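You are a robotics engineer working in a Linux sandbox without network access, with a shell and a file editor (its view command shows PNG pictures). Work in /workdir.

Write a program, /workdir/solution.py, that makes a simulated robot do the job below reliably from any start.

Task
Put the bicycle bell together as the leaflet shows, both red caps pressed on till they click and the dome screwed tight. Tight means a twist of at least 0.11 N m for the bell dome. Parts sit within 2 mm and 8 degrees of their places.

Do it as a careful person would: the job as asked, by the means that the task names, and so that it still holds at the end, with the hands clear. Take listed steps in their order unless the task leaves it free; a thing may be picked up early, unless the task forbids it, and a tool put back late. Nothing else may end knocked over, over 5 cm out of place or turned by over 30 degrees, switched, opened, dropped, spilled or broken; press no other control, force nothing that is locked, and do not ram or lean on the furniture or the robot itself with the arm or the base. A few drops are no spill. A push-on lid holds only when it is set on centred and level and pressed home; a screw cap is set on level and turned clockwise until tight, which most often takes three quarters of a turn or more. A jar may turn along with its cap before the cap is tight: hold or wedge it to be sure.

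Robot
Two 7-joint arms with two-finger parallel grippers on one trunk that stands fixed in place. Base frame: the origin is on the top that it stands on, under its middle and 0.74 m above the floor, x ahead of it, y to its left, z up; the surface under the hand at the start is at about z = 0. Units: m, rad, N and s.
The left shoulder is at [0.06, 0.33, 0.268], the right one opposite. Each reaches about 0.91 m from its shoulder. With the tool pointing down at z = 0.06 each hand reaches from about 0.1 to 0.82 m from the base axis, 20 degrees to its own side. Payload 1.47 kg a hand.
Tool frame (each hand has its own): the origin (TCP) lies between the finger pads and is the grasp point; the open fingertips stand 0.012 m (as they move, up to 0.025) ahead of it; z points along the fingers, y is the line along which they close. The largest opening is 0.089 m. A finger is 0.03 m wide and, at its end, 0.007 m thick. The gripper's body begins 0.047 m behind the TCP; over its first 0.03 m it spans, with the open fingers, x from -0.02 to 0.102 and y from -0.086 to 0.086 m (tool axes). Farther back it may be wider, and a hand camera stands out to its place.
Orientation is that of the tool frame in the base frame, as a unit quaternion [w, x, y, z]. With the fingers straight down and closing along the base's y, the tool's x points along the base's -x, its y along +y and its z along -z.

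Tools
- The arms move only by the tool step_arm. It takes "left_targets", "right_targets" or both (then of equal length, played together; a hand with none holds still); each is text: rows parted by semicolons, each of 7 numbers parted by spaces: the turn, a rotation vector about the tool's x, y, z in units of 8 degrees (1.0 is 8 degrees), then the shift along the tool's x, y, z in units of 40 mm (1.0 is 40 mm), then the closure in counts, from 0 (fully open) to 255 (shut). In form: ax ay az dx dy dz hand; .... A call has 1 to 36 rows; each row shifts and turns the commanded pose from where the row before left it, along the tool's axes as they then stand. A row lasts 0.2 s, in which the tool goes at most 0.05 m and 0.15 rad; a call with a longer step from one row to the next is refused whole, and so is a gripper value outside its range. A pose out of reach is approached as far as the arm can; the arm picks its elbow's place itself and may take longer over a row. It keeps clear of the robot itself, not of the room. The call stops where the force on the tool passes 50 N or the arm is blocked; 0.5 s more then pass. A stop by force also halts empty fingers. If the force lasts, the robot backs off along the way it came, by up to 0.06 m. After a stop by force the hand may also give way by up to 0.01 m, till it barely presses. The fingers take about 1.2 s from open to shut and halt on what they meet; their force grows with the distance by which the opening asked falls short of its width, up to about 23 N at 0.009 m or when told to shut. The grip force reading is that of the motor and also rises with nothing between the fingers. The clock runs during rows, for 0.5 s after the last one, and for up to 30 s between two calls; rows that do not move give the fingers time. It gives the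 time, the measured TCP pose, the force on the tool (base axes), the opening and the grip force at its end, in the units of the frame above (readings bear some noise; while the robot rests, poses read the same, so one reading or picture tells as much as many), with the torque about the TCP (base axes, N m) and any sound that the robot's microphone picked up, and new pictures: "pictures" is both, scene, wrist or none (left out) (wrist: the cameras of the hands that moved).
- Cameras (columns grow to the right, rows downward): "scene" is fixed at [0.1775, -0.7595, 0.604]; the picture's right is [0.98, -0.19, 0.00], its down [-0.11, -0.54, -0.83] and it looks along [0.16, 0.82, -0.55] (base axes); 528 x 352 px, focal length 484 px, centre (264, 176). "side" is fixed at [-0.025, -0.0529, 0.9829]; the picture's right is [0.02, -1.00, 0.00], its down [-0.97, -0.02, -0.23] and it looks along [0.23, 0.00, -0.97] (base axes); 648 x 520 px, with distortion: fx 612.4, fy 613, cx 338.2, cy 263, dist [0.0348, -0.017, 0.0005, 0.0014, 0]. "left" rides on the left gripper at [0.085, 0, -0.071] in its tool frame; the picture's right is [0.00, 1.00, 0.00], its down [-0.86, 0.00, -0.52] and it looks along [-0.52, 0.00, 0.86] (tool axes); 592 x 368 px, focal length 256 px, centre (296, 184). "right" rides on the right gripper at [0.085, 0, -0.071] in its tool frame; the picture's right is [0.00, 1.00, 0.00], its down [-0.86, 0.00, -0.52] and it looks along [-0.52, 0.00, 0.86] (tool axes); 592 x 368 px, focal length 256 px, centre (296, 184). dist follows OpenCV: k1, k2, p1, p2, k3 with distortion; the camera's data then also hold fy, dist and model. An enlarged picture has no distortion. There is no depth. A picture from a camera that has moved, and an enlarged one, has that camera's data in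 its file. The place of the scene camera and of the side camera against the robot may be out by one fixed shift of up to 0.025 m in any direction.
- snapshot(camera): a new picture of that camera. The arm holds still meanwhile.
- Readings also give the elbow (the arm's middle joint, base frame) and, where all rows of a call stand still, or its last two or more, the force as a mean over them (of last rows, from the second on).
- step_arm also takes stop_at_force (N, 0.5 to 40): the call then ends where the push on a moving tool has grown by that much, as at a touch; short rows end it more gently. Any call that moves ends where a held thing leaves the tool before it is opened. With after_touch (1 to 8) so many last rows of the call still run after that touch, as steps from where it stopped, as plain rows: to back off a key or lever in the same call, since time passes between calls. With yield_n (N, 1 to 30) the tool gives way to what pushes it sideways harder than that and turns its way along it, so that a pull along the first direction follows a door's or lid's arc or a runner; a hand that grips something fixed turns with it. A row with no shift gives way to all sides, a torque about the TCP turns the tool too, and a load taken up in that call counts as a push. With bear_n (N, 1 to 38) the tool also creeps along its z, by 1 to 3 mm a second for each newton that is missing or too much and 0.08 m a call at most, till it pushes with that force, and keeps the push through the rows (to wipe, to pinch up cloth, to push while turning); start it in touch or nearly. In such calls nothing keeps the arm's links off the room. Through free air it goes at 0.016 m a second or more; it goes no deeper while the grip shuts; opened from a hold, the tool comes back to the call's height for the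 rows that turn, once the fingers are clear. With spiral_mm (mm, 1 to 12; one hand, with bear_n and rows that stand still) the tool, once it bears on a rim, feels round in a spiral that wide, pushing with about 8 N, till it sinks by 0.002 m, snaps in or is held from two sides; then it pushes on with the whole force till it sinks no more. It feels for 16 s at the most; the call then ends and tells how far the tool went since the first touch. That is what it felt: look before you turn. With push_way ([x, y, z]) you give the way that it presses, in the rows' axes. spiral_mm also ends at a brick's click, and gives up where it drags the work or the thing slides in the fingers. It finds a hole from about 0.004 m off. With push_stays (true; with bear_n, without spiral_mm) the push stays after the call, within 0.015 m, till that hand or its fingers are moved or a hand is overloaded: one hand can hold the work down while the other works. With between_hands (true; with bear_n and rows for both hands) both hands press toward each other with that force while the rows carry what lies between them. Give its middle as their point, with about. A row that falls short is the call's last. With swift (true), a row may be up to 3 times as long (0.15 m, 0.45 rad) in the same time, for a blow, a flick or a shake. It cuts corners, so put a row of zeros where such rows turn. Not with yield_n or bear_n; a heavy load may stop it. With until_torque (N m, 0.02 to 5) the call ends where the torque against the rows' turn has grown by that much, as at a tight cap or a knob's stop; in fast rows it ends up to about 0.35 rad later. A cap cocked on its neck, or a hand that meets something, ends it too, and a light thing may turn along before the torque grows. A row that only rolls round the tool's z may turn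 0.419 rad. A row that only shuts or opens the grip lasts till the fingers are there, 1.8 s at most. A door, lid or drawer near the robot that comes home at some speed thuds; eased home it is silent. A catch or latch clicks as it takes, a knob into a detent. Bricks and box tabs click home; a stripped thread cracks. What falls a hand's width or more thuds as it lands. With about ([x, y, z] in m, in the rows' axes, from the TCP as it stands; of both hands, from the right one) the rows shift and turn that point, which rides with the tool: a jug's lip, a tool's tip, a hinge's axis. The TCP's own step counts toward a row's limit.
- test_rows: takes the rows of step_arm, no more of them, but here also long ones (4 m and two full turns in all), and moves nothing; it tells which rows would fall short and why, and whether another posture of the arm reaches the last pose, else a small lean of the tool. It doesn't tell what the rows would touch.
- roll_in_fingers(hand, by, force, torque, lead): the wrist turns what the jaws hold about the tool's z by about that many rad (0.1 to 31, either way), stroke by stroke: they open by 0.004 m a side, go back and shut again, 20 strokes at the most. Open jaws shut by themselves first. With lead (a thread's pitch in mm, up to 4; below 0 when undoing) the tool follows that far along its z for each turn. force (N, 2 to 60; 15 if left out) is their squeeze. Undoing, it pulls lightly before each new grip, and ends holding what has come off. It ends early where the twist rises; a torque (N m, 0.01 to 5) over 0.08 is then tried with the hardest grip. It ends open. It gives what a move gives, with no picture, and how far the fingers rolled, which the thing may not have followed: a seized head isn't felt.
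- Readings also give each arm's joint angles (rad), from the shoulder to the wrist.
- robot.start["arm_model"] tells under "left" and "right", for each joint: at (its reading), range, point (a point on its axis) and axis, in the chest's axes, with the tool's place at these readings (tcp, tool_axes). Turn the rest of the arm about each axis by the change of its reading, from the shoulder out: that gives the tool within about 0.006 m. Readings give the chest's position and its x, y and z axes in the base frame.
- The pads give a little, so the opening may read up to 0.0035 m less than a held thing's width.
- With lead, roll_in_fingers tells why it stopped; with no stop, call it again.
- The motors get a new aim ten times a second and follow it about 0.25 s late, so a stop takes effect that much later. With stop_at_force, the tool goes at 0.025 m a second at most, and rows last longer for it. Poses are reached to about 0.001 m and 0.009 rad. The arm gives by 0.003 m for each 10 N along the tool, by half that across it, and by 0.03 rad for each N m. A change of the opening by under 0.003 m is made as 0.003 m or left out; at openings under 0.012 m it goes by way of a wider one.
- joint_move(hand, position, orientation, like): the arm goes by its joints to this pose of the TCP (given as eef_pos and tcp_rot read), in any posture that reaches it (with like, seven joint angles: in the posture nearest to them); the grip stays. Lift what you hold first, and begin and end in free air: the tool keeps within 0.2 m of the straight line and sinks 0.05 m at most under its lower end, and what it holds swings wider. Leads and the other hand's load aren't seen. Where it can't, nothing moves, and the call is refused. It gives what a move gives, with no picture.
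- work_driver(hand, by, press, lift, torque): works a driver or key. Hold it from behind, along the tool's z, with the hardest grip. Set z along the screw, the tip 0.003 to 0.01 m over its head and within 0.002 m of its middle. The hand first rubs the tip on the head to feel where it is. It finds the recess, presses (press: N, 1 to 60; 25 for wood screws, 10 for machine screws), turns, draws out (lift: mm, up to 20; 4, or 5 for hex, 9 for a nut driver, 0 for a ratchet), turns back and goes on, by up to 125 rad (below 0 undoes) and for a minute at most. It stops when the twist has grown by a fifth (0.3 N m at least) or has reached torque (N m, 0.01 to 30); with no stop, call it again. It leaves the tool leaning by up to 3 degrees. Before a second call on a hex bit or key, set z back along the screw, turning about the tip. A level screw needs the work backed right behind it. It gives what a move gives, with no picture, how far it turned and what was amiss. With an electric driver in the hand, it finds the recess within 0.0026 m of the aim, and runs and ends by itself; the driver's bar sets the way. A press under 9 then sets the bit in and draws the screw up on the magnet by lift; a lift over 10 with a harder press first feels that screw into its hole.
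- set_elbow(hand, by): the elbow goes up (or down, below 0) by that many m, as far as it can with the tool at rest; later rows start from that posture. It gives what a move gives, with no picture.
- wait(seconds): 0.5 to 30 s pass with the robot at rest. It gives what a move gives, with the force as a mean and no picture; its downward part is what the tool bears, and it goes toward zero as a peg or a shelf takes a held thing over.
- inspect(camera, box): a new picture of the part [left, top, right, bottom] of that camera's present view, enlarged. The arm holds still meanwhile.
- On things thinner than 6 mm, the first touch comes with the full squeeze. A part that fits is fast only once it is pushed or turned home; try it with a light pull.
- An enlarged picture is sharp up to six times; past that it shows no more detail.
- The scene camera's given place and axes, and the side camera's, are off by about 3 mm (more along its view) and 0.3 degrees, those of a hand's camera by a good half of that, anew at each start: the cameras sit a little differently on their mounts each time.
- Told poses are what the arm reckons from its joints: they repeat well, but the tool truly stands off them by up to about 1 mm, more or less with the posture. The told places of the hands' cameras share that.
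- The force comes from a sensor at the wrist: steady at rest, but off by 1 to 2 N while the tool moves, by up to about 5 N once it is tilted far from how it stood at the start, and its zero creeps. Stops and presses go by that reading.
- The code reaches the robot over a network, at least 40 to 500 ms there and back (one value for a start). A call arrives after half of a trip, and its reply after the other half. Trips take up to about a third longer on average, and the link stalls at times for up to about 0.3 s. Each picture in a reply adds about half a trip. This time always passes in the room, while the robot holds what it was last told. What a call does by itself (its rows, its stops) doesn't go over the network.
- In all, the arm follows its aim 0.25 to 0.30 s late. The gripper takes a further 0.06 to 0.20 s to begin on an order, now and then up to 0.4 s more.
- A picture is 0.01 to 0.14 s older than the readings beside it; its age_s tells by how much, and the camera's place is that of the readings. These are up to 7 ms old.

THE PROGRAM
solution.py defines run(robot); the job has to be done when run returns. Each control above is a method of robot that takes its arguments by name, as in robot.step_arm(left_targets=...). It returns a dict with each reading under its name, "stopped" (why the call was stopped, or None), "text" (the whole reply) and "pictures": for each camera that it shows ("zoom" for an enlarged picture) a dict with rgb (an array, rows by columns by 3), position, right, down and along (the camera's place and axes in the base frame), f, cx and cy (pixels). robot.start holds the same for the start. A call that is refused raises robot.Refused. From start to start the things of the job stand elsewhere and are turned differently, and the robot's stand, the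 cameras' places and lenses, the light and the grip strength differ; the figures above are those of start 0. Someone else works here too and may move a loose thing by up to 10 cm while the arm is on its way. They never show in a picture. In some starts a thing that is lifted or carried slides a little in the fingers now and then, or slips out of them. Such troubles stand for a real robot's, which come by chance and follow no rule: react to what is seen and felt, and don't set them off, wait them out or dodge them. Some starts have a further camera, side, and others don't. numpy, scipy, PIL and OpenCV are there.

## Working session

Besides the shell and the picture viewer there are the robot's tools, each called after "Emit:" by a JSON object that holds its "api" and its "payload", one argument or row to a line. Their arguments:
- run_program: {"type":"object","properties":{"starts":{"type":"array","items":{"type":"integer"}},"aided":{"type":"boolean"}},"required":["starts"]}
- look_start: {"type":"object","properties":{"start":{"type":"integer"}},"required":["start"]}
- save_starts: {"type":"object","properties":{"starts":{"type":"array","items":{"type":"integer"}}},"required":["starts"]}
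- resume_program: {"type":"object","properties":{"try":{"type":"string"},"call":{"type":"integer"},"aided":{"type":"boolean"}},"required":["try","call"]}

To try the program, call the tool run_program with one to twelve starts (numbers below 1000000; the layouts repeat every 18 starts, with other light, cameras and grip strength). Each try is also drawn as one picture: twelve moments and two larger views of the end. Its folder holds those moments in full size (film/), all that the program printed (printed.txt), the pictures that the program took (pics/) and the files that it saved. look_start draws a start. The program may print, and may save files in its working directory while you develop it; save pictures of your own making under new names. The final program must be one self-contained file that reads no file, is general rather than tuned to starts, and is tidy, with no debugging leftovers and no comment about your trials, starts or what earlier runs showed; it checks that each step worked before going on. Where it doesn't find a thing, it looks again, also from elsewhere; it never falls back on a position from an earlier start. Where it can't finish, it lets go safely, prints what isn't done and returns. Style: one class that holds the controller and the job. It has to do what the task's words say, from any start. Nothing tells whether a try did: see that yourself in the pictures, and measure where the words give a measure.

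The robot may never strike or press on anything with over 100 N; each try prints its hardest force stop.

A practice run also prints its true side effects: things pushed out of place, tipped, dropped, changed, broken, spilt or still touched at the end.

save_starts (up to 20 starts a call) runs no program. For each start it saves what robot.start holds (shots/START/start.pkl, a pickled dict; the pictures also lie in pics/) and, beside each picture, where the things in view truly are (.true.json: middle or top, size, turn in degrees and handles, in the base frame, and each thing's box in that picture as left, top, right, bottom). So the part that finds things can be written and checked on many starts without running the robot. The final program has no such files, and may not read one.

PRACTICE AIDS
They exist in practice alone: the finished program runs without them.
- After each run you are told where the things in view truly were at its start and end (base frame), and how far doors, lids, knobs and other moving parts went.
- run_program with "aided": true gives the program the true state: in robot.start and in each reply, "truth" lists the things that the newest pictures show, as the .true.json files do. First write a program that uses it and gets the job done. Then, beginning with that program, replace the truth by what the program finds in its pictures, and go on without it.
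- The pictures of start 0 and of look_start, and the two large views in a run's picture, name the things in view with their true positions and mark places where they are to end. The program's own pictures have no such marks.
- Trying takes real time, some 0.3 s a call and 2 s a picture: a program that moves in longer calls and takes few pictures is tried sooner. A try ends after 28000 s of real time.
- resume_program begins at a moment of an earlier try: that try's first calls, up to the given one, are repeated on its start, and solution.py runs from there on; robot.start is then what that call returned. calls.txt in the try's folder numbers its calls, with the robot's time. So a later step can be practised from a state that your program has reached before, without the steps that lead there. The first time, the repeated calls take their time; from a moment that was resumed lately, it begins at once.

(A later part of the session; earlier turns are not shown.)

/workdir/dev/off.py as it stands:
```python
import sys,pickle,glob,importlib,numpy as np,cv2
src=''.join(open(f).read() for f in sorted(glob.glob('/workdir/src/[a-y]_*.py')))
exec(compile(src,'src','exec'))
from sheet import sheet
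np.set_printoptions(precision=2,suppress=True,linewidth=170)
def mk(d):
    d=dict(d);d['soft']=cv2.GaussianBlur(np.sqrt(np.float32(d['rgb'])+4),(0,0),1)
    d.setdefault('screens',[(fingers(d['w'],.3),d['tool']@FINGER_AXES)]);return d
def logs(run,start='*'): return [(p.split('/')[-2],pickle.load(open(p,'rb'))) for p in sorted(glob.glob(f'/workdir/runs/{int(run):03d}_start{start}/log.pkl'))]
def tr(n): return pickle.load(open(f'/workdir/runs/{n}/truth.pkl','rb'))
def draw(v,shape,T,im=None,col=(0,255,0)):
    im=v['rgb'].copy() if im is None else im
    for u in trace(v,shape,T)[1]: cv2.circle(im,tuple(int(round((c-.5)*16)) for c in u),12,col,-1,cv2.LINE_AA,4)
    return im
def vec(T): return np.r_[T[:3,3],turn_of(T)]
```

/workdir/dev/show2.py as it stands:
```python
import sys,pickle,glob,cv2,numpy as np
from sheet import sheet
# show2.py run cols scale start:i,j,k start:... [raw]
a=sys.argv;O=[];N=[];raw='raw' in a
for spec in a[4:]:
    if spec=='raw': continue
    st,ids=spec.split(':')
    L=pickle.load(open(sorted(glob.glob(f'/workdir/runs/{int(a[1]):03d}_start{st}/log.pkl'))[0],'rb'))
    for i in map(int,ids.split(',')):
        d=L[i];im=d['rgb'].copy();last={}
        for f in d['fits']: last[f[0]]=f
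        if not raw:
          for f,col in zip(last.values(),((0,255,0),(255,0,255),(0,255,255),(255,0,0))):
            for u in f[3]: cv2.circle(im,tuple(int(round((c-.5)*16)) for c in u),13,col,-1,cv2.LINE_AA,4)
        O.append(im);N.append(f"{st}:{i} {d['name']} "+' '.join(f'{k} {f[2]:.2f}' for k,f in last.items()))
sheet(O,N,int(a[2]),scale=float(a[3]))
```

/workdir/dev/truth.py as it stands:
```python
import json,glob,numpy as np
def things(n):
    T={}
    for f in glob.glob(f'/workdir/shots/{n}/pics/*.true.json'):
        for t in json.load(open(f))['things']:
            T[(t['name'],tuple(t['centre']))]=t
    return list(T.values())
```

```bash
cd /workdir; for s in 0 1 4 12; do echo "## $s"; grep -B6 "rotor does not show" runs/025_start$s/trace.txt | grep "sight\|fit" | cut -c1-200 | head -8; done; grep -B8 "get round" runs/025_start4/trace.txt | cut -c1-220
```

```text
## 0
   fit cap v[74] at [234.53 -75.01 121.69] yaw 0.1 tilt 0.2 q 0.93 d [-0.   -0.04 -0.04  0.01 -0.17  0.  ]
   cross_sight stand v[72, 73] at [234.28 -59.99  72.03] yaw 0.1 tilt 0.1 q 0.35 d [-0.71 -0.59  0.25 -0.02  0.12  0.  ]
   sight rotor v[72] at [233.58 -60.36  91.98] yaw -1.2 tilt 2.8 q 0.09 d [-0.4  -1.66  0.7   2.72 -0.89 40.73]
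   fit cap v[89] at [234.92 -75.36 122.13] yaw 0.0 tilt 0.1 q 0.92 d [-0.    0.02  0.01  0.13 -0.09  0.  ]
   cross_sight stand v[87, 88] at [234.33 -59.69  72.04] yaw 0.1 tilt 0.1 q 0.34 d [-0.66 -0.29  0.25 -0.02  0.14 -0.01]
   sight rotor v[87] at [235.24 -60.41  92.27] yaw -4.6 tilt 1.4 q 0.08 d [ 0.86 -0.58  0.99  0.85  1.18 37.32]
   fit cap v[104] at [235.06 -75.23 122.04] yaw -0.0 tilt 0.2 q 0.96 d [ 0.   -0.44 -0.32  0.08 -0.05 -0.  ]
   cross_sight stand v[102, 103] at [234.28 -59.8   72.13] yaw 0.1 tilt 0.1 q 0.34 d [-0.7  -0.4   0.34 -0.02  0.12 -0.02]
## 1
   fit ring v[65] at [235.11 -75.52 117.66] yaw -0.2 tilt 0.2 q 0.98 d [ 0.01  0.2   0.13  0.01  0.01 -0.  ]
   cross_sight stand v[63, 64] at [235.16 -60.44  71.5 ] yaw 0.0 tilt 0.1 q 0.31 d [ 0.37 -0.61  0.2  -0.04  0.06  0.11]
   sight rotor v[63] at [235.03 -60.29  91.09] yaw 0.0 tilt 0.5 q 0.09 d [ 0.49 -0.17  0.3  -0.37  0.36 42.11]
   fit ring v[82] at [234.51 -75.65 117.55] yaw -0.2 tilt 0.2 q 0.99 d [ 0.01  0.07  0.03  0.02 -0.07  0.  ]
   cross_sight stand v[80, 81] at [234.82 -60.47  71.41] yaw 0.1 tilt 0.1 q 0.32 d [ 0.04 -0.63  0.11 -0.03  0.06  0.21]
   sight rotor v[80] at [235.1  -60.38  91.4 ] yaw 0.2 tilt 0.3 q 0.09 d [ 0.59 -0.2   0.6  -0.01  0.32 42.26]
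## 4
   fit cap v[95] at [235.81 -75.38 122.01] yaw -0.2 tilt 0.3 q 0.95 d [-0.01  0.36  0.26 -0.1  -0.11  0.  ]
   cross_sight stand v[93, 94] at [235.66 -60.04  71.56] yaw -0.1 tilt 0.0 q 0.30 d [ 0.55  0.15  0.15 -0.04 -0.03 -0.06]
   sight rotor v[93] at [234.68 -61.05  91.81] yaw -30.1 tilt 0.0 q 0.00 d [ 0.26 -0.93  0.9   0.    0.   12.  ]
   fit cap v[110] at [235.37 -75.43 121.7 ] yaw 0.0 tilt 0.5 q 0.95 d [-0.    0.13  0.08 -0.12 -0.13  0.  ]
   cross_sight stand v[108, 109] at [235.6  -59.85  71.8 ] yaw -0.0 tilt 0.0 q 0.30 d [ 0.49  0.33  0.39 -0.04 -0.03  0.05]
   sight rotor v[108] at [233.83 -61.06  91.82] yaw -6.1 tilt 0.0 q 0.00 d [-0.36 -1.5   0.91  0.    0.   36.  ]
   fit cap v[125] at [235.14 -75.06 121.79] yaw -0.1 tilt 0.1 q 0.99 d [-0.    0.34  0.24  0.04 -0.08 -0.  ]
   cross_sight stand v[123, 124] at [235.35 -59.88  71.56] yaw -0.1 tilt 0.0 q 0.30 d [ 0.24  0.3   0.15 -0.04 -0.02 -0.03]
## 12
   fit ring v[70] at [234.71 -74.95 116.99] yaw -0.0 tilt 0.8 q 1.00 d [ 0.   -0.19 -0.45  0.42 -0.12  0.  ]
   cross_sight stand v[68, 69] at [234.78 -59.02  71.69] yaw 0.0 tilt 0.0 q 0.36 d [-0.25  0.92  0.03  0.01  0.02 -0.04]
   sight rotor v[68] at [235.02 -59.37  90.34] yaw -0.1 tilt 3.4 q 0.18 d [-0.39  0.42 -0.82  3.17  1.35 41.75]
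   fit ring v[90] at [234.75 -75.36 117.35] yaw -0.1 tilt 0.1 q 1.00 d [ 0.    0.22  0.15  0.05  0.02 -0.  ]
   cross_sight stand v[88, 89] at [234.81 -59.35  71.77] yaw 0.1 tilt 0.0 q 0.34 d [-0.22  0.59  0.1   0.01  0.03 -0.01]
   sight rotor v[88] at [234.2  -58.76  90.55] yaw 1.1 tilt 2.4 q 0.19 d [-1.4   0.33 -0.61  0.27 -2.43 42.97]
   fit fingers v[16, 17] at [ 0.34 -0.55 -1.21] yaw -106.0 tilt 89.9 q 0.83 d [-1.21  0.34 -0.55 -0.17  0.08 -0.02]
   fit fingers v[16, 17] at [ 0.34 -0.55 -1.21] yaw -106.0 tilt 89.9 q 0.82 d [-1.21  0.34 -0.55 -0.17  0.08 -0.02]
31 swing r [205.3  19.7 189.8] 76 err [ 0.2  0.  -0.1] F [-0.2  0.1 -0.3] Tz 0.01 w 24.0 [ 65 -15   3 139   1  56  -9]  
32 move r [205.3  19.7 145.8] 76 err [-0.3  0.3 -0.2] F [-0.   0.  -0.2] Tz 0.00 w 16.1  
35 move r [221.9  87.6  86.8] 76 err [-0.   0.2  0.1] F [-0.1  0.2 -0.4] Tz 0.01 w 16.1  
   cross_sight lever v[18, 19] at [240.27  83.73  25.73] yaw -13.8 tilt 0.2 q 0.72 d [ 0.36  0.71  0.27 -0.05  0.26 -0.23]
36 move r [222.5  88.1  71.1] 76 err [ 0.1 -0.1 -0.3] F [-0.   0.2 -0.2] Tz 0.01 w 16.1  
38 move r [222.5  88.1  51.1] 76 err [ 0.4 -0.3 -0.7] F [-0.4 -0.2 -0.9] Tz 0.01 w 16.1 [ 64  14   5 133  -3  34  -6] FAIL  stopped in row 7 (right hand): touch
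HITCH the fingers cannot get round the lever
```

```bash
cd /workdir/dev; python3 show2.py 25 2 1 0:72,73 4:93,94 12:68,69; awk '/== place cap/{c++} c==2' ../runs/025_start14/trace.txt | cut -c1-220 | head -48
```

```text
== place cap [   6.76    0.     19.79 -127.2  -127.03    0.72]
322 move l [266.3 198.6 190. ] 114 err [ 0.2  0.7 -0.3] F [ 0.3 -0.3  0.1] Tz -0.02 w 10.1  
324 swing l [234.5 347.4 210.2] 90 err [ 0.5 -0.5  0.2] F [ 0.2 -0.3  0.1] Tz -0.01 w 10.1 [ 65 -46 -41 149 151 -72 -46]  
324 move l [234.5 347.4 210.2] 90 err [ 0.3 -0.1  0.1] F [ 0.3 -0.4  0.1] Tz -0.02 w 10.1  
327 move l [234.7 417.4 141.2] 90 err [ 0.5 -0.2  0.2] F [ 0.3 -0.3  0.1] Tz -0.02 w 10.1  
   fit cap v[89] at [234.51 424.52 121.49] yaw 0.1 tilt 0.4 q 0.94 d [ 0.01 -0.13 -0.12 -0.34  0.09 -0.  ]
   cross_sight stand v[87, 88] at [234.78 439.51  71.09] yaw 0.1 tilt 0.0 q 0.80 d [ 0.11  0.03 -0.25 -0.04  0.01  0.15]
   sight rotor v[87] at [234.72 439.68  90.6 ] yaw 0.3 tilt 0.7 q 0.98 d [-0.11  0.05 -0.12 -0.65 -0.17 42.24]
329 move l [234.9 417.4 122. ] 90 err [ 0.6 -0.5 -0.1] F [ 0.4 -0.4 -0. ] Tz -0.01 w 10.1  
332 move l [234.9 417.4 114.5] 90 err [ 0.   0.4 -1.2] F [-1.2 -0.5 -4.1] Tz -0.01 w 10.1  
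   fit cap v[90] at [235.21 424.55  95.86] yaw 0.1 tilt 0.1 q 0.91 d [-0.    0.07  0.08  0.31  0.08  0.  ]
334 move l [234.8 417.2 113. ] 90 err [ 0.   0.9 -2.5] F [-1.3 -0.8 -5.3] Tz -0.01 w 10.1  
335 move l [234.6 417.  111.5] 90 err [-0.1  0.7 -3.7] F [-1.4 -0.4 -8.1] Tz -0.02 w 10.1  
337 move l [234.5 416.8 110. ] 90 err [ 0.3  1.2 -3.8] F [ -0.9  -0.3 -11.8] Tz -0.02 w 10.1  
339 move l [234.3 416.6 108.5] 90 err [ 0.5  1.6 -4.1] F [ -0.6  -0.3 -10.4] Tz -0.01 w 9.7  
340 move l [233.8 416.6 107. ] 90 err [ 0.4  1.9 -5.2] F [  0.1   0.4 -14.1] Tz -0.02 w 9.7  
342 move l [233.6 416.6 105.5] 90 err [ 0.3  2.1 -6.6] F [ -0.3  -0.4 -19.6] Tz -0.01 w 9.7  
344 move l [233.3 416.5 104. ] 90 err [ 0.4  2.2 -8.2] F [ -0.4  -0.7 -21.9] Tz -0.01 w 9.7  
345 move l [233.1 416.5 102.5] 90 err [ 0.4  2.5 -9.6] F [ -0.7  -1.2 -24.4] Tz 0.00 w 9.7  
347 move l [232.9 416.5 101. ] 90 err [  0.4   2.7 -11.1] F [ -1.5  -2.3 -30.8] Tz 0.00 w 9.7  
348 move l [232.7 416.2  99.5] 90 err [  0.6   2.8 -12.6] F [ -4.2  -1.7 -33.9] Tz 0.01 w 9.7  
350 move l [232.6 415.6  98. ] 90 err [  1.1   3.  -14. ] F [ -0.4  -2.6 -38.5] Tz 0.01 w 9.7  
354 move l [234.8 417.5 115.1] 90 err [ 0.1 -0.4  0.4] F [ 0.3 -0.2  0.1] Tz -0.01 w 9.7  
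HITCH the cap did not click
355 move l [234.7 417.5 150.1] 90 err [-0.1 -0.5  0.1] F [ 0.3 -0.4 -0. ] Tz -0.02 w 9.7  
356 move l [234.7 417.5 190. ] 90 err [ 0.2 -0.2 -0.8] F [ 0.3 -0.4 -0. ] Tz -0.02 w 9.7  
358 swing l [266.9 198.8 190. ] 114 err [0.2 0.1 0.1] F [ 0.4 -0.2  0.1] Tz -0.01 w 9.7 [109 -30 -57 138 151 -62   4]  
359 move l [266.8 198.7 145. ] 114 err [-0.2 -0.2 -0.1] F [ 0.5 -0.3 -0.1] Tz -0.02 w 9.7  
361 move l [238.4 262.6  82.6] 114 err [0.5 0.3 0.1] F [ 0.5 -0.4 -0. ] Tz -0.02 w 9.7  
367 move l [238.4 262.6  46.6] 114 err [ 0.3  0.1 -0.2] F [ 0.2 -0.2  0.2] Tz -0.01 w 9.7  
368 move l [238.5 262.7  46.6] 114 err [ 0.3  0.1 -0.2] F [ 0.5 -0.4  0.1] Tz -0.01 w 18.1  
370 move l [238.5 262.7  72.6] 114 err [ 0.3  0.1 -0.3] F [ 0.4 -0.5  0.2] Tz -0.01 w 18.1  
371 move l [238.5 262.7 140. ] 114 err [ 0.4  0.6 -0.5] F [ 0.6 -0.5 -0. ] Tz -0.02 w 18.1  
372 move l [238.4 262.7 140. ] 114 err [ 0.3  0.6 -0.3] F [ 0.6 -0.4  0.3] Tz -0.02 w 0.0  
374 move l [238.4 262.7 190. ] 114 err [ 0.5  0.1 -0.6] F [0.3 0.  0.2] Tz -0.02 w 0.0  
381 swing l [330. 250. 290.] -0 err [-0.1 -0.4  0.2] F [-0.4 -0.3  0.2] Tz -0.01 w 0.0 [ 16 -39   1 141   0  79  16]  
382 swing l [340.  319.6 320. ] -0 err [-0.3 -0.5  0.5] F [-0.3 -0.3  0.1] Tz -0.02 w 0.0 [  2 -51   1 145   0  73   2]  
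   sight dome v[94] at [141.97 459.69  -2.97] yaw 0.0 tilt 0.2 q 0.79 d [ 2.97  3.56 -2.97  0.15  0.16  0.  ]
   sight cap v[95] at [234.58 268.4   25.4 ] yaw 0.0 tilt 0.0 q 0.95 d [-0.42 -0.23 -1.6   0.01  0.02  0.  ]
== pick cap
   plans 171 1.7s [(1.6, 'l', 150, 24, 0), (1.7, 'l', 150, 0, 0), (1.8, 'l', 150, 192, 0)]
392 swing l [330. 250. 290.] 180 err [-0.   0.4 -0.3] F [ 0.4 -0.   0.2] Tz -0.02 w 0.0 [104 -32 -61 119 152 -80  53]  
394 swing l [266.  198.1 190. ] 114 err [ 0.6 -0.2  0. ] F [ 0.5 -0.2  0.2] Tz -0.01 w 0.0 [111 -30 -58 138 151 -63   5]  
395 move l [266. 198. 145.] 114 err [0.5 0.4 0.4] F [ 0.7 -0.3  0.3] Tz -0.01 w 18.1  
397 move l [237.5 262.   81.3] 114 err [ 0.8  0.1 -0.2] F [ 0.4 -0.2  0. ] Tz -0.01 w 18.1  
   cross_sight cap v[96, 97] at [235.73 268.65  26.41] yaw 0.0 tilt 0.1 q 0.94 d [1.14 0.25 1.01 0.04 0.04 0.  ]
398 move l [238.6 262.3  66.3] 114 err [ 0.1  0.5 -0.3] F [ 0.4 -0.2  0.3] Tz -0.02 w 18.1  
400 move l [238.6 262.3  46.3] 114 err [-0.   0.4  0.2] F [ 0.2 -0.2  0.2] Tz -0.02 w 18.1  
```

View /workdir/v/a.png

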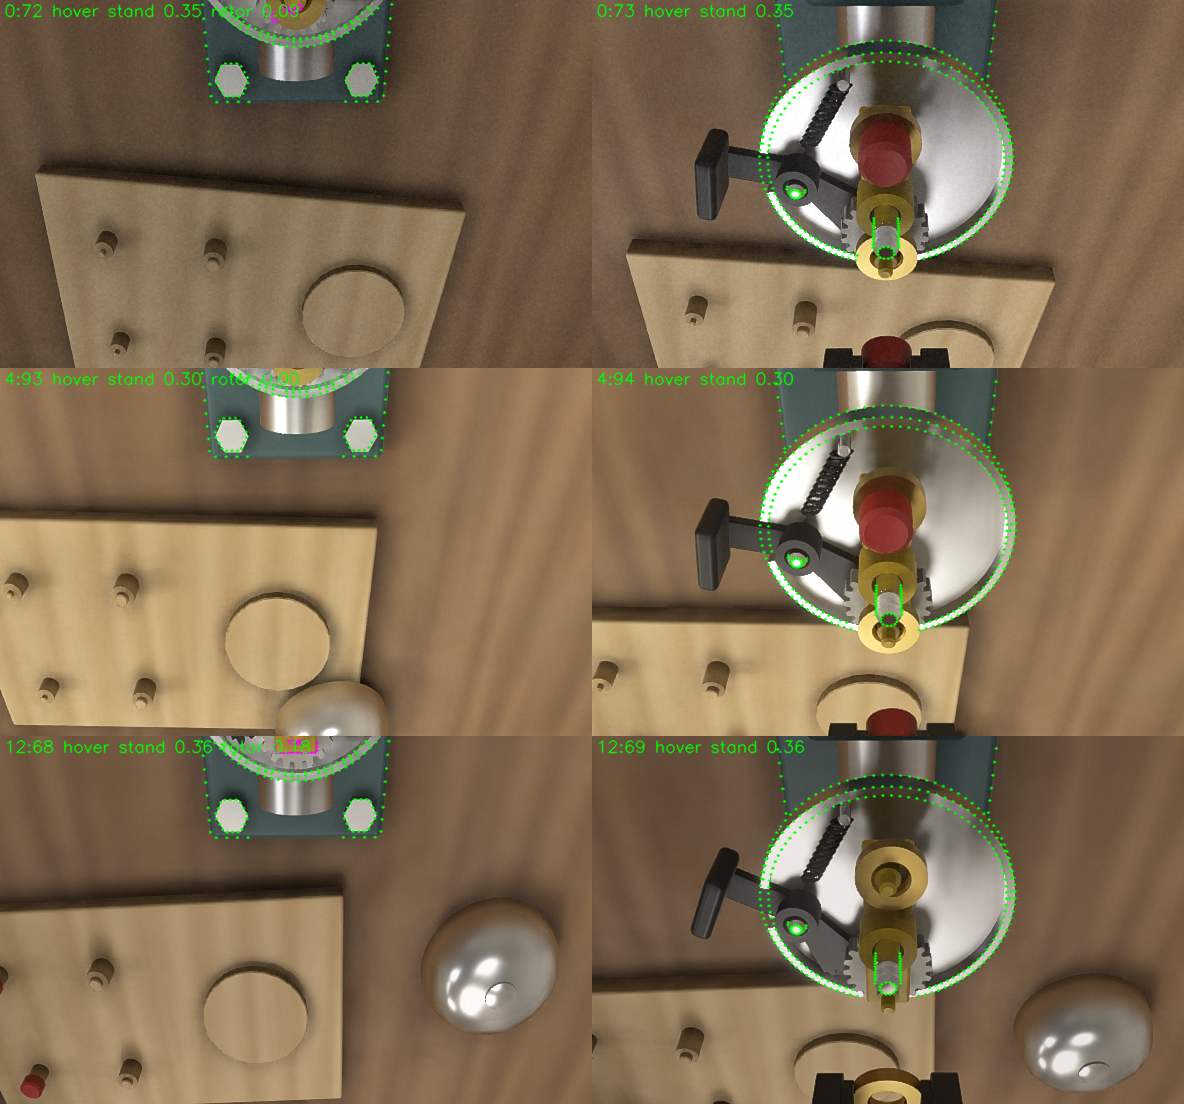

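```bash
cd /workdir/dev; python3 show2.py 25 2 1 14:90,91,92,83 raw; awk '/== place cap/{c++} c==3' ../runs/025_start14/trace.txt | cut -c1-150 | sed -n 6,28p; for s in 0 1 4 17; do echo "# $s"; grep -B5 "heard: snap" ../runs/025_start$s/trace.txt | cut -c1-130; done
```

```text
   fit cap v[101] at [234.67 424.63 120.89] yaw 0.2 tilt 0.3 q 0.95 d [ 0.   -0.04 -0.04 -0.29 -0.14 -0.  ]
   cross_sight stand v[99, 100] at [234.86 439.58  71.29] yaw 0.1 tilt 0.0 q 0.83 d [ 0.08  0.01  0.08 -0.04 -0.    0.04]
   sight rotor v[99] at [234.71 439.89  90.3 ] yaw -0.4 tilt 0.4 q 0.94 d [-0.33  0.15 -0.45 -0.03  0.45 41.46]
415 move l [234.7 417.  122.1] 90 err [0.5 0.  0.3] F [ 0.4 -0.4  0.2] Tz -0.01 w 9.7  
417 move l [234.7 417.  114.6] 90 err [ 0.2  0.3 -1. ] F [-0.6 -0.3 -2.2] Tz -0.01 w 9.7  
   fit cap v[102] at [234.74 424.15  95.99] yaw 0.2 tilt 0.2 q 0.87 d [ 0.    0.17  0.19  0.3  -0.02  0.  ]
419 move l [234.7 417.  113.1] 90 err [ 0.   0.6 -2.1] F [-1.1 -0.6 -5.1] Tz -0.02 w 9.7  
421 move l [234.5 416.8 111.6] 90 err [-0.3  0.4 -3.1] F [-1.5 -0.2 -8.4] Tz -0.02 w 9.7  
422 move l [234.6 416.5 110.1] 90 err [ 0.2  1.3 -4.3] F [ -1.7  -0.5 -10.7] Tz -0.01 w 9.7  
424 move l [234.  416.3 108.6] 90 err [ 0.6  1.3 -4.7] F [ -1.8   0.  -12.7] Tz -0.02 w 9.7  
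426 move l [233.8 416.  107.1] 90 err [ 0.4  1.6 -5.1] F [ -0.3  -1.  -14.2] Tz -0.01 w 9.7  
427 move l [233.5 415.9 105.6] 90 err [ 0.5  1.6 -6.5] F [ -0.5   0.8 -15.6] Tz -0.02 w 9.7  
429 move l [233.5 415.9 104.1] 90 err [ 0.5  1.7 -7.9] F [ -1.2  -0.3 -21.8] Tz -0.01 w 9.7  
431 move l [233.4 415.7 102.6] 90 err [ 0.7  1.9 -9.4] F [ -1.7  -0.3 -24.6] Tz -0.02 w 9.7  
432 move l [233.2 415.4 101.1] 90 err [  0.9   2.  -10.8] F [ -1.7  -2.  -30.5] Tz 0.00 w 9.7  
434 move l [233.1 415.1  99.6] 90 err [  1.2   2.1 -12.2] F [ -1.9  -2.5 -33.3] Tz 0.01 w 9.7  
436 move l [233.  414.8  98.1] 90 err [  1.3   2.3 -13.6] F [  1.9  -3.4 -38.5] Tz 0.02 w 9.7  
439 move l [234.8 417.1 115.1] 90 err [-0.1  0.1 -0.3] F [ 0.3 -0.4  0.2] Tz -0.02 w 9.7  
HITCH the cap did not click
440 move l [234.8 417.1 150.2] 90 err [ 0.  -0.3 -0.4] F [ 0.3 -0.5  0.3] Tz -0.02 w 9.7  
441 move l [234.8 417.  190. ] 90 err [ 0.3 -0.3 -0.5] F [ 0.2 -0.5  0.1] Tz -0.01 w 9.7  
443 swing l [266.8 198.3 190. ] 114 err [0.3 0.1 0.6] F [0.4 0.1 0.1] Tz -0.01 w 9.7 [109 -30 -57 138 151 -62   5]  
444 move l [266.7 198.2 145. ] 114 err [0.1 0.3 0.1] F [ 0.6 -0.5 -0. ] Tz -0.01 w 9.7  
# 0
294 move r [235.1 -40.3 118.6] -90 err [-0.6  0.2 -0.5] F [-0.9 -0.3 -1.6] Tz 0.04 w 10.1  
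   fit cap v[67] at [234.61 -43.19  96.28] yaw 0.4 tilt 0.6 q 0.89 d [ 0.01 -0.05  0.03  0.25 -0.6   0.  ]
296 move r [235.1 -40.2 117.1] -90 err [-1.2  0.2 -1.3] F [-1.3 -0.2 -4.6] Tz 0.03 w 10.1  
298 move r [235.1 -40.2 115.6] -90 err [-1.5  0.  -1.9] F [-1.3 -0.2 -6.1] Tz 0.03 w 10.1  
300 move r [235.  -40.2 114.1] -90 err [-1.8 -0.2 -3.1] F [-2.4  0.  -6.9] Tz 0.02 w 10.1  
302 move r [234.8 -40.2 112.6] -90 err [-2.4 -0.2 -4. ] F [ -2.4  -0.3 -12.4] Tz 0.02 w 10.1   heard: snap
# 1
435 move r [234.5 -39.9 117.4] -90 err [-0.5  0.  -0.5] F [-1.3  0.2 -2.1] Tz -0.02 w 9.9  
   fit cap v[108] at [234.28 -43.53  95.65] yaw -0.2 tilt 0.3 q 0.84 d [-0.    0.17 -0.11  0.04 -0.07 -0.  ]
437 move r [234.5 -39.9 115.9] -90 err [-0.8 -0.2 -1.3] F [-1.7  0.3 -4.1] Tz -0.01 w 9.9  
439 move r [234.4 -39.8 114.4] -90 err [-1.  -0.2 -1.9] F [-1.8  0.3 -6.9] Tz -0.01 w 9.9  
440 move r [234.4 -39.8 112.9] -90 err [-1.2 -0.2 -3.3] F [ -3.2   0.  -10.3] Tz -0.01 w 9.9  
442 move r [234.3 -39.7 111.4] -90 err [-1.7 -0.3 -3.9] F [ -1.5  -0.3 -10.9] Tz -0.01 w 9.5   heard: snap
--
493 move r [235.6 -82.5 114.4] 90 err [-0.2  0.2 -1.1] F [-0.2 -0.2 -2.6] Tz -0.02 w 9.5  
   fit cap v[116] at [235.82 -75.69  96.06] yaw 0.1 tilt 0.3 q 0.89 d [ 0.    0.13  0.15 -0.02 -0.09  0.  ]
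495 move r [235.6 -82.5 112.9] 90 err [-0.2  0.5 -2.3] F [-0.8 -0.4 -5. ] Tz -0.02 w 9.5  
496 move r [235.4 -82.6 111.4] 90 err [-0.2  0.5 -3.2] F [ -1.9   0.1 -10.4] Tz -0.02 w 9.5  
498 move r [235.3 -82.8 109.9] 90 err [ 0.   0.9 -4.4] F [ -2.2   0.1 -12.9] Tz -0.02 w 9.5  
500 move r [235.  -83.2 108.4] 90 err [ 0.6  1.3 -4.8] F [ -1.7  -0.4 -13.7] Tz -0.01 w 9.5   heard: snap
# 4
312 move r [235.  -47.4 117.2] -90 err [-1.8 -0.5 -1.4] F [-4.9  0.5 -4.8] Tz 0.00 w 9.9  
313 move r [234.7 -47.2 115.7] -90 err [-2.5 -0.9 -2.3] F [-5.1  0.4 -6.2] Tz -0.02 w 9.9  
315 move r [234.2 -47.  114.3] -90 err [-2.8 -1.7 -3. ] F [-5.5  0.6 -6.9] Tz -0.03 w 9.9  
316 move r [233.6 -46.8 112.8] -90 err [-3.3 -2.3 -3.3] F [ -5.2   0.6 -11.6] Tz -0.02 w 9.9  
318 move r [233.  -47.1 111.2] -90 err [-4.1 -2.7 -4.5] F [ -7.1   0.  -12.2] Tz -0.03 w 9.9  
320 move r [232.6 -47.  109.7] -90 err [-4.3 -3.5 -5.3] F [ -6.9  -0.3 -13.8] Tz -0.02 w 9.9   heard: snap
# 17
   sight rotor v[68] at [234.79  39.48  90.52] yaw -0.5 tilt 0.1 q 0.88 d [ 0.46 -0.26 -0.49 -0.1  -0.03 41.43]
321 move l [234.9  62.4 122.4] -90 err [-0.4  0.2  0.5] F [-0.3  0.2  0. ] Tz 0.00 w 9.9  
324 move l [234.9  62.4 114.9] -90 err [ 0.   0.1 -1.3] F [-0.5  0.1 -2.6] Tz 0.00 w 9.9  
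   fit cap v[71] at [234.63  55.56  95.62] yaw 0.4 tilt 0.3 q 0.89 d [-0.01  0.21 -0.22  0.03  0.19  0.  ]
326 move l [234.9  62.5 113.4] -90 err [ 0.3 -0.3 -2.7] F [-1.3  0.2 -4.7] Tz 0.00 w 9.9  
328 move l [234.6  62.7 111.9] -90 err [ 0.3 -0.8 -2.2] F [-2.7  0.7 -7.3] Tz -0.01 w 9.9   heard: snap
--
371 move l [235.3  17.5 115. ] -90 err [ 0.4 -0.2 -0.7] F [-0.2  0.1 -2.2] Tz 0.00 w 9.6  
   fit cap v[79] at [235.17  23.4   95.67] yaw 0.0 tilt 0.4 q 0.88 d [-0.   -0.24  0.24  0.    0.44 -0.  ]
373 move l [235.3  17.5 113.5] -90 err [ 0.6 -0.5 -1.9] F [-0.7  0.2 -4.5] Tz 0.00 w 9.6  
375 move l [235.1  17.6 112. ] -90 err [ 0.6 -0.5 -3.3] F [-0.1  0.  -6. ] Tz 0.00 w 9.6  
377 move l [235.   17.6 110.5] -90 err [ 0.9 -0.8 -4.3] F [ -1.9   0.5 -10.3] Tz 0.00 w 9.6  
379 move l [234.8  17.8 109. ] -90 err [ 0.6 -1.  -5.1] F [ -3.3   0.9 -11.8] Tz 0.00 w 9.6   heard: snap
```

View /workdir/v/a.png

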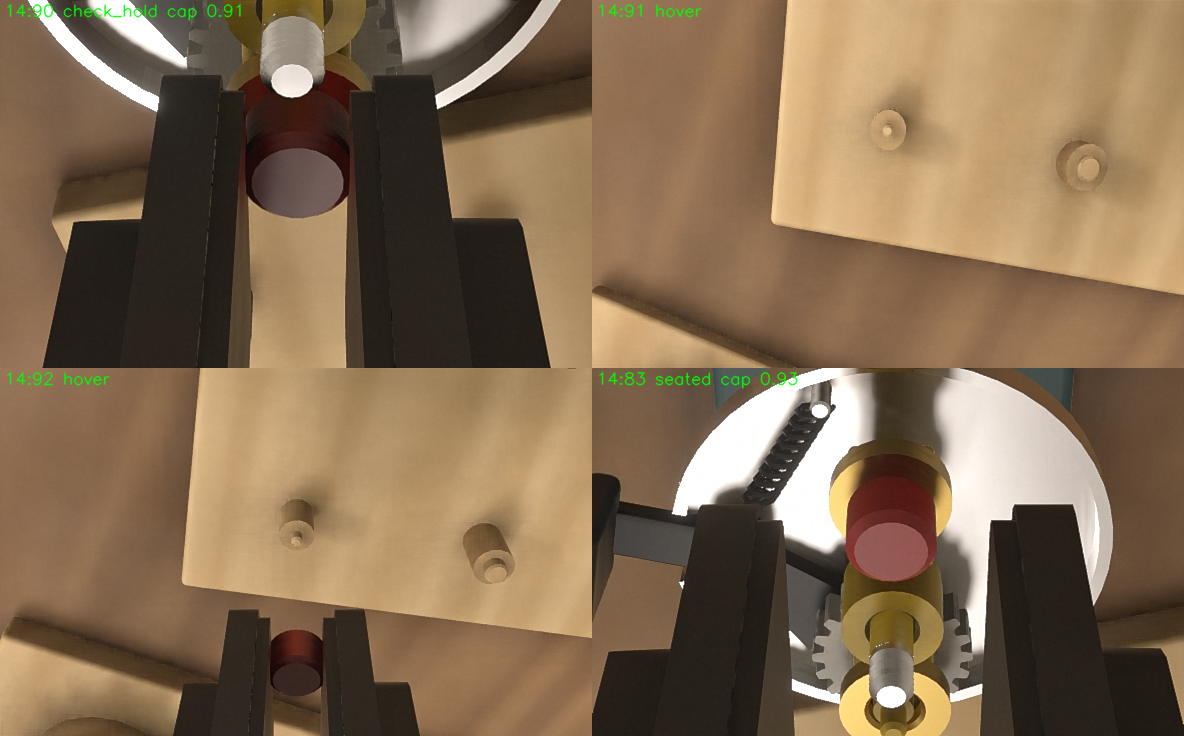

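```bash
cd /workdir/dev; cat lev.py; python3 lev.py 25 12 2>&1 | tail -20; grep -n "SEATED\|TURN\|HITCH" ../runs/025_start12/trace.txt | cut -c1-150;  grep "SEATED\|TURN" ../runs/025_start{1,17}/trace.txt | cut -c1-150
```

```text
from off import *
import sys
for name,L in logs(sys.argv[1],sys.argv[2]):
    stand=None; ims=[]
    for i,d in enumerate(L):
        for f in d['fits']:
            if f[0]=='stand' and f[2]>.5: stand=f[1]
        if d['name']=='check':
            v=mk(d); seat=stand@STEPS[0][1]
            v['screens']=v['screens']+[(KINDS[n].shape,stand@s) for n,s in STEPS[1:len(ims)+1]]
            w,q=max((fit([v],LEVER,seat@spin(a),(.5,.5,.5,2,2,8)) for a in range(-20,21,5)),key=lambda r:r[1])
            print(name,i,vec(inverse(seat)@w),round(q,2))
            ims.append(draw(v,LEVER,w))
    W=np.vstack([np.hstack([cv2.resize(m,(444,276)) for m in (ims+[ims[0]*0]*3)[k:k+3]]) for k in range(0,len(ims),3)])
    cv2.imwrite('/workdir/v/a.png',W[...,::-1])
Traceback (most recent call last):
  File "/workdir/dev/lev.py", line 14, in <module>
    W=np.vstack([np.hstack([cv2.resize(m,(444,276)) for m in (ims+[ims[0]*0]*3)[k:k+3]]) for k in range(0,len(ims),3)])
ValueError: need at least one array to concatenate
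90:SEATED lever [ -0.01  -0.78  -0.19   1.62  -3.79 -15.22] 0.79
132:SEATED gear [ 0.2  -0.9   1.06  0.37  0.02  2.96] 0.84
161:SEATED rotor [ 0.14  0.6   0.38  0.44  0.42 -0.01] 0.87
191:SEATED ring [ 0.83 -0.54 -0.18 -0.58 -0.18 -0.  ] 0.86
214:HITCH the rotor does not show on the bell
261:HITCH the rotor does not show on the bell
315:SEATED ring [ 0.17  0.96 -0.3  -0.5  -0.06 -0.  ] 0.92
335:HITCH the cap has slipped out of the fingers
349:HITCH no hand can get at the cap
362:HITCH no hand can get at the cap
375:HITCH no hand can get at the cap
388:HITCH no hand can get at the cap
401:HITCH no hand can get at the cap
../runs/025_start1/trace.txt:SEATED lever [-0.04  0.14  0.37  0.41 -3.92  1.31] 0.74
../runs/025_start1/trace.txt:SEATED gear [ 0.35 -1.16  0.78 -0.03  0.12  0.09] 0.83
../runs/025_start1/trace.txt:SEATED rotor [-0.07  0.12  0.68  0.17 -0.18  0.04] 0.9
../runs/025_start1/trace.txt:SEATED ring [-0.18  0.2  -0.62 -2.59 -0.24  0.  ] 0.85
../runs/025_start1/trace.txt:SEATED ring [ 0.09 -0.56 -0.38  0.32 -0.73  0.  ] 0.98
../runs/025_start1/trace.txt:SEATED cap [-0.37  0.06 -0.13  0.06  0.46 -0.  ] 0.9
../runs/025_start1/trace.txt:SEATED cap [-0.02  0.26  0.35  0.14  0.02 -0.  ] 0.94
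../runs/025_start1/trace.txt:TURN rotor 0.7033920928218645
../runs/025_start1/trace.txt:TURN lever 0.17028721712891368
../runs/025_start1/trace.txt:SEATED dome [ 0.11 -0.3   1.14  0.38 -0.1  -0.  ] 0.68
../runs/025_start17/trace.txt:SEATED lever [ -0.2    0.14   0.64   0.19   1.41 -15.79] 0.81
../runs/025_start17/trace.txt:SEATED gear [-0.04 -0.96  0.83 -0.01  0.15 -0.08] 0.75
../runs/025_start17/trace.txt:SEATED rotor [-0.11  0.3   0.71 -0.08  0.21 -0.83] 0.86
../runs/025_start17/trace.txt:SEATED ring [ 0.28  1.03 -0.84 -2.62  0.26  0.  ] 0.97
../runs/025_start17/trace.txt:SEATED ring [-0.35 -0.84 -1.    0.07  0.19 -0.  ] 0.9
../runs/025_start17/trace.txt:SEATED cap [-0.44 -0.05 -0.58  0.53  1.06  0.  ] 0.93
../runs/025_start17/trace.txt:SEATED cap [-0.25  0.42 -1.25  0.53  0.31 -0.  ] 0.87
../runs/025_start17/trace.txt:TURN rotor -8.523077581132911
../runs/025_start17/trace.txt:TURN rotor -2.5901829748322105
../runs/025_start17/trace.txt:TURN lever -16.948893923108077
../runs/025_start17/trace.txt:TURN lever 0.09083596860604407
../runs/025_start17/trace.txt:SEATED dome [ 0.95  0.02  1.14 -1.07 -1.21  0.  ] 0.72
```

```bash
cd /workdir; for s in 12 17; do echo "# $s"; awk '/== place lever/{c=1} /== pick gear/{c=0} c==1' runs/025_start$s/trace.txt | cut -c1-200; done; sed -n 322,350p runs/025_start12/trace.txt | cut -c1-200
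```

```text
# 12
== place lever [  -0.05   18.23   24.9  -126.67 -127.54   -0.54]
53 move r [302.3  43.2 190. ] 81 err [-0.4  0.2 -0.5] F [ 0.1 -0.3  0.1] Tz 0.01 w 4.3  
55 swing r [ 186.5 -127.2  199.9] 80 err [-0.3 -0.2  0.1] F [ 0.5 -0.3  0. ] Tz 0.01 w 4.3 [ 57 -48   1 160   1  68 -23]  
56 move r [ 186.6 -127.1  199.9] 80 err [-0.  -0.1 -0. ] F [ 0.5 -0.1 -0.1] Tz 0.01 w 4.3  
58 move r [198.  -58.  135.9] 80 err [-0.   0.1 -0.1] F [ 0.  -0.4 -0.1] Tz 0.01 w 4.3  
   fit lever v[31] at [216.15 -60.55 110.35] yaw -9.6 tilt 0.7 q 0.77 d [ 0.07 -0.26 -0.28 -0.21  0.23  0.23]
   cross_sight stand v[29, 30] at [234.96 -58.91  71.49] yaw 0.0 tilt 0.2 q 0.87 d [-0.94 -0.01 -1.5  -0.   -0.05 -0.04]
60 move r [196.6 -57.3 115.9] 80 err [-0.5 -0.2 -0.2] F [ 0.1 -0.3 -0. ] Tz 0.01 w 4.3  
63 move r [196.6 -57.3 103.4] 80 err [-0.6 -0.2 -7.1] F [-0.2 -0.3 -0. ] Tz 0.01 w 4.7 [ 58 -22   6 160   3  42 -19] FAIL  stopped in row 9 (right hand): touch
   fit lever v[32] at [214.26 -60.7   86.01] yaw -9.5 tilt 1.9 q 0.78 d [ 0.21 -0.62  0.36 -0.87 -2.01  0.14]
64 move r [196.6 -57.4 113.5] 80 err [ 0.4 -0.6 -0.2] F [ 0.1 -0.5  0.3] Tz 0.00 w 4.7  
64 move r [197.4 -56.3 116.1] 80 err [ 0.4  0.1 -0.6] F [0.1 0.1 0. ] Tz 0.01 w 4.7  
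67 move r [197.4 -56.3 103.6] 80 err [ 0.9  0.  -8.9] F [-0.4 -0.6 -0.5] Tz 0.00 w 4.7 [ 58 -22   5 160   5  42 -22] FAIL  stopped in row 9 (right hand): touch
   fit lever v[33] at [215.51 -58.    87.44] yaw -9.8 tilt 0.4 q 0.81 d [ 0.03 -0.09  0.17 -0.11 -0.33 -0.06]
68 move r [197.4 -56.3 115.5] 80 err [ 0.4 -0.1  0.3] F [-0.1 -0.7  0. ] Tz 0.01 w 4.7  
68 move r [197.2 -58.2 116.1] 80 err [-0.2  0.4  0.6] F [-0.  -0.1 -0.1] Tz 0.00 w 4.7  
71 move r [197.2 -58.2 103.6] 80 err [-0.1  0.  -7.2] F [-0.3 -0.1 -0.1] Tz 0.00 w 4.7 [ 58 -22   4 160   6  42 -22] FAIL  stopped in row 9 (right hand): touch
   fit lever v[34] at [214.7  -60.7   85.59] yaw -9.5 tilt 0.2 q 0.79 d [-0.03  0.15 -0.09 -0.14  0.04  0.34]
72 move r [197.2 -58.2 113.8] 80 err [-0.2  0.2 -0.3] F [-0.1 -0.9  0.1] Tz 0.00 w 4.7  
73 move r [196.4 -57.2 116.2] 80 err [-0.2  0.4 -0.2] F [-0.2  0.  -0.2] Tz 0.00 w 4.7  
75 move r [196.4 -57.2 103.7] 80 err [ 0.7 -0.1 -8.2] F [-0.1  0.1 -0.8] Tz 0.01 w 4.7 [ 58 -22   5 160   6  42 -22] FAIL  stopped in row 10 (right hand): touch
   fit lever v[35] at [213.77 -59.47  87.25] yaw -10.1 tilt 0.6 q 0.76 d [ 0.09 -0.35  0.4  -0.48  0.14 -0.12]
76 move r [196.4 -57.2 114.9] 80 err [ 0.2 -0.1  0.7] F [ 0.2 -0.2  0.4] Tz 0.01 w 4.7  
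77 move r [198.2 -57.3 115.8] 80 err [-0.7  0.1  0.4] F [ 0.2 -0.1  0.6] Tz 0.00 w 4.7  
79 move r [198.2 -57.3 103.3] 80 err [ 1.  -0.8 -8.9] F [-0.  -0.3 -1.1] Tz 0.01 w 4.7 [ 58 -22   5 160   6  41 -22] FAIL  stopped in row 9 (right hand): touch
   fit lever v[36] at [215.59 -59.09  87.34] yaw -10.4 tilt 0.9 q 0.70 d [ 0.01  0.14 -0.12  0.52 -0.61 -0.27]
80 move r [198.2 -57.3 115.2] 80 err [-0.7 -0.3 -0.1] F [0.1 0.1 0.6] Tz 0.01 w 4.7  
81 move r [197.9 -55.2 116.1] 80 err [-0.3  0.1  0.5] F [ 0.4 -0.2  0.3] Tz 0.01 w 4.7  
83 move r [197.9 -55.2 103.6] 80 err [ 0.7 -1.4 -9.1] F [ 0.2  0.1 -0.6] Tz 0.01 w 4.7 [ 58 -22   5 160   6  41 -23] FAIL  stopped in row 8 (right hand): touch
   fit lever v[37] at [214.2  -57.17  87.3 ] yaw -9.3 tilt 0.1 q 0.73 d [-0.08  0.1   0.21 -0.43  0.07  0.58]
84 move r [197.9 -55.2 115.7] 80 err [-0.3 -1.2  0.8] F [-0.1  0.   0.3] Tz 0.01 w 4.7  
85 move r [197.2 -59.1 116. ] 80 err [-0.4 -0.8  0.9] F [-0.4 -0.3  0.2] Tz 0.00 w 4.7  
89 move r [197.2 -59.1 103.5] 80 err [ 0.4 -0.1 -0.2] F [ 0.6  2.7 -1.3] Tz 0.01 w 4.7  
   fit lever v[38] at [214.75 -60.97  78.7 ] yaw -10.3 tilt 1.5 q 0.82 d [-0.04  0.28 -0.01  1.22  0.09 -0.42]
90 move r [197.2 -59.2 103.5] 80 err [-0.1 -0.8  0.7] F [-0.1 -0.9  0. ] Tz 0.01 w 15.6  
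92 move r [197.2 -59.2 134.5] 80 err [-0.1 -0.7  0.5] F [ 0.3 -0.1  0.2] Tz 0.00 w 16.0  
   sight lever v[39] at [214.69 -61.2   79.05] yaw -25.3 tilt 4.1 q 0.79 d [ -0.01  -0.78  -0.19   1.62  -3.79 -15.22]
SEATED lever [ -0.01  -0.78  -0.19   1.62  -3.79 -15.22] 0.79
# 17
== place lever [   0.01   18.28   25.64 -126.91 -127.3    -0.07]
69 move r [295.4 125.4 190. ] 73 err [-0.6 -0.5  0.2] F [-0.   0.3 -0.2] Tz 0.00 w 4.3  
71 swing r [186.  -28.7 199.2] 80 err [-0.5 -0.4  0.1] F [ 0.   0.1 -0.1] Tz 0.00 w 4.3 [ 66 -26   2 147   1  60 -13]  
72 move r [186.  -28.7 199.3] 80 err [-0.4 -0.3  0.4] F [-0.1  0.3  0. ] Tz -0.01 w 4.3  
76 move r [197.8  40.1 135.3] 80 err [-0.2 -0.2 -0. ] F [-0.3  0.2 -0.2] Tz 0.00 w 4.3  
   fit lever v[28] at [215.51  36.87 109.47] yaw -10.0 tilt 0.2 q 0.80 d [ 0.03  0.01 -0.   -0.15  0.09 -0.03]
   cross_sight stand v[26, 27] at [234.69  40.05  71.33] yaw -0.1 tilt 0.1 q 0.89 d [-1.16  1.25 -0.34  0.01 -0.03 -0.08]
79 move r [196.5  41.3 116.1] 80 err [-0.3 -0.   0.4] F [-0.2  0.1 -0.1] Tz 0.00 w 4.3  
82 move r [196.5  41.3 103.6] 80 err [ 0.2  0.3 -0.1] F [-0.   0.3 -0.6] Tz 0.00 w 4.3 [ 65  -3   5 142   0  40 -10] FAIL  stopped in row 15 (right hand): touch
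   fit lever v[29] at [214.75  38.27  78.52] yaw -9.9 tilt 0.4 q 0.75 d [ 0.04 -0.02  0.21 -0.19 -0.32  0.14]
84 move r [196.5  41.3 103.7] 80 err [-0.   0.4 -0.5] F [-0.3  0.1 -1.6] Tz 0.00 w 16.1  
86 move r [196.5  41.3 134.7] 80 err [ 0.2 -0.  -0.5] F [-0.1  0.1  0. ] Tz -0.01 w 16.1  
   sight lever v[30] at [214.48  38.36  79.14] yaw -25.9 tilt 1.4 q 0.81 d [ -0.2    0.14   0.64   0.19   1.41 -15.79]
SEATED lever [ -0.2    0.14   0.64   0.19   1.41 -15.79] 0.81
391 move r [  44.6 -209.7  145. ] 54 err [-0.4 -0.3 -0.1] F [ 0.1 -0.7  0.3] Tz 0.00 w 17.9  
394 move r [ 108.5 -223.9   83.7] 54 err [-0.5  0.2  0.2] F [-0.1 -0.9  0. ] Tz 0.03 w 17.9  
   cross_sight cap v[113, 114] at [ 107.51 -225.83   26.19] yaw 0.0 tilt 0.2 q 0.97 d [0.71 0.33 2.03 0.14 0.06 0.  ]
395 move r [ 109.2 -223.5   69.7] 54 err [-0.5  0.7  0.3] F [-0.  -0.9  0.1] Tz 0.02 w 17.9  
397 move r [ 109.2 -223.5   49.7] 54 err [-0.3  0.2  0.4] F [-0.2 -0.5  0.2] Tz 0.00 w 17.9  
398 move r [ 109.3 -223.5   49.7] 54 err [-0.3  0.2  0.4] F [-0.1 -0.5  0.2] Tz -0.01 w 10.1  
400 move r [ 109.2 -223.5   69.7] 54 err [ 0.1  0.2 -0.1] F [ 0.1 -1.   0.4] Tz 0.03 w 10.1  
   fit cap v[115] at [ 108.08 -225.48   46.59] yaw 144.0 tilt 0.3 q 0.96 d [-0.2   0.39  0.57  0.01 -0.09  0.  ]
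402 move r [  44.6 -209.7  145. ] 54 err [-0.6  0.1  0. ] F [ 0.  -0.8 -0.2] Tz 0.02 w 10.1  
== place cap [   9.05    0.02   20.96  110.31 -110.5   -29.59]
404 move r [ 170.  -209.7  190. ] 54 err [0.4 0.4 0.2] F [ 0.1 -0.6  0.1] Tz 0.00 w 10.1  
407 swing r [294.5 -20.2 213. ] -90 err [0.2 0.3 0.3] F [0.1 0.7 0.3] Tz 0.00 w 10.1 [ 78 -34 -33 156   5  31 132]  
408 move r [294.5 -20.2 213. ] -90 err [0.1 0.3 0.2] F [0.  0.8 0.4] Tz 0.00 w 10.1  
HITCH the cap has slipped out of the fingers
413 swing r [ 300. -370.  520.] -0 err [ 0.3  0.1 -0.1] F [-0.4 -0.5  0.4] Tz 0.00 w 0.0 [ -9 -31   0  95   0 116  -9]  
414 move l [300. 370. 520.] 0 err [0.  0.3 0.4] F [ 0.6  0.3 -0.2] Tz 0.02 w 0.0  
416 swing l [ 340.  -179.1  320.1] -0 err [ 0.6 -0.4  0.3] F [ 0.6 -0.1 -0.3] Tz 0.03 w 0.0 [ 91  18 -32  83  -1  75  61]  
   sight dome v[118] at [ 320.21 -174.86   -1.17] yaw 0.0 tilt 0.9 q 0.82 d [-0.29  0.03 -1.17  0.08  0.86  0.  ]
   sight cap v[119] at [191.68 -90.84  23.89] yaw -0.0 tilt 0.0 q 0.66 d [ 0.18  0.05 -3.11  0.02 -0.01  0.  ]
   sight cap v[120] at [ 310.07 -440.33   23.56] yaw -0.0 tilt 0.0 q 0.44 d [12.07 -1.43 -3.44 -0.01  0.02 -0.  ]
   sight cap v[121] at [ 305.7  -460.24   24.17] yaw 0.0 tilt 0.1 q 0.30 d [10.7  11.65 -2.83 -0.03 -0.08  0.  ]
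   sight cap v[122] at [ 277.66 -449.38   27.39] yaw 0.0 tilt 0.1 q 0.32 d [ 2.16 12.02  0.39 -0.06 -0.12  0.  ]
419 move l [ 340.  -179.1  320.1] -0 err [-0.1  0.3 -0.3] F [ 0.6  0.1 -0.4] Tz 0.03 w 0.0  
421 swing l [340.   60.9 320. ] -0 err [-0.2 -0.2  0.1] F [ 0.8  0.3 -0.2] Tz 0.03 w 0.0 [ 25 -26  19 128   0  68  43]  
   sight cap v[124] at [ 104.39 -174.25   24.34] yaw -0.0 tilt 0.1 q 0.94 d [-0.11  0.15 -2.66  0.06 -0.01  0.  ]
== pick cap
   plans 0 0.5s []
HITCH no hand can get at the cap
422 move l [340.   60.9 320. ] -0 err [ 0.   0.1 -0.2] F [ 0.6  0.2 -0.2] Tz 0.02 w 0.0  
```

```bash
cd /workdir/dev; cat > t8.py <<'EOF'
from off import *
from truth import things
L=logs(25,14)[0][1]
def tri(*obs):
    A=np.zeros((3,3));b=np.zeros(3)
    for i,px in obs:
        v=L[i]; r=v['camera'][:3,:3]@np.r_[(np.array(px)-v['centre'])/v['f'],1]; r/=np.linalg.norm(r); M=np.eye(3)-np.outer(r,r); A+=M; b+=M@v['camera'][:3,3]
    return np.linalg.solve(A,b)
print('corner',tri((91,(183,222)),(92,(184,215))))
print('pin',tri((91,(296,131)),(92,(297,172))),tri((91,(497,168)),(92,(496,203))))
for t in things(0): print(t['name'],t['size'],t['foot_top_z'])
for name,L in logs(25,12):
    print([ (i,d['name']) for i,d in enumerate(L) if any(f[0] in('gear','rotor') for f in d['fits'])])
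EOF
python3 t8.py; python3 show2.py 25 2 1 12:41,42,43,119 raw
```

```text
corner [217.93 237.75   8.72]
pin [235.68 268.55  21.45] [280.13 280.42  23.1 ]
thumb lever [0.027, 0.038, 0.014] [0.02, 0.034]
white gear [0.018, 0.018, 0.009] [0.02, 0.029]
yellow striker rotor [0.041, 0.012, 0.018] [0.02, 0.038]
brass striker ring [0.014, 0.013, 0.003] [0.022, 0.025]
brass striker ring [0.014, 0.013, 0.003] [0.022, 0.025]
red peg cap [0.01, 0.01, 0.007] [0.02, 0.027]
red peg cap [0.01, 0.01, 0.007] [0.02, 0.027]
bell dome [0.058, 0.058, 0.03] [0.0, 0.03]
rusty sprocket [0.06, 0.059, 0.005] [0.024, 0.029]
bell leaflet [0.42, 0.193, 0.265] [0.0, 0.265]
black sprocket [0.052, 0.051, 0.005] [0.024, 0.029]
red knurled ring [0.04, 0.039, 0.012] [0.02, 0.033]
gold sprocket [0.056, 0.055, 0.005] [0.024, 0.029]
sprocket board [0.228, 0.152, 0.028] [0.0, 0.028]
dome board [0.104, 0.176, 0.025] [0.0, 0.025]
gear board [0.09, 0.176, 0.027] [0.0, 0.027]
[(10, 'scan'), (11, 'scan'), (40, 'hover'), (41, 'hover'), (42, 'check_hold'), (45, 'check_hold'), (46, 'check_hold'), (47, 'check_hold'), (48, 'seated'), (49, 'hover'), (50, 'hover'), (51, 'check_hold'), (54, 'check_hold'), (55, 'check_hold'), (56, 'seated'), (60, 'hover'), (68, 'hover'), (88, 'hover'), (108, 'hover')]
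```

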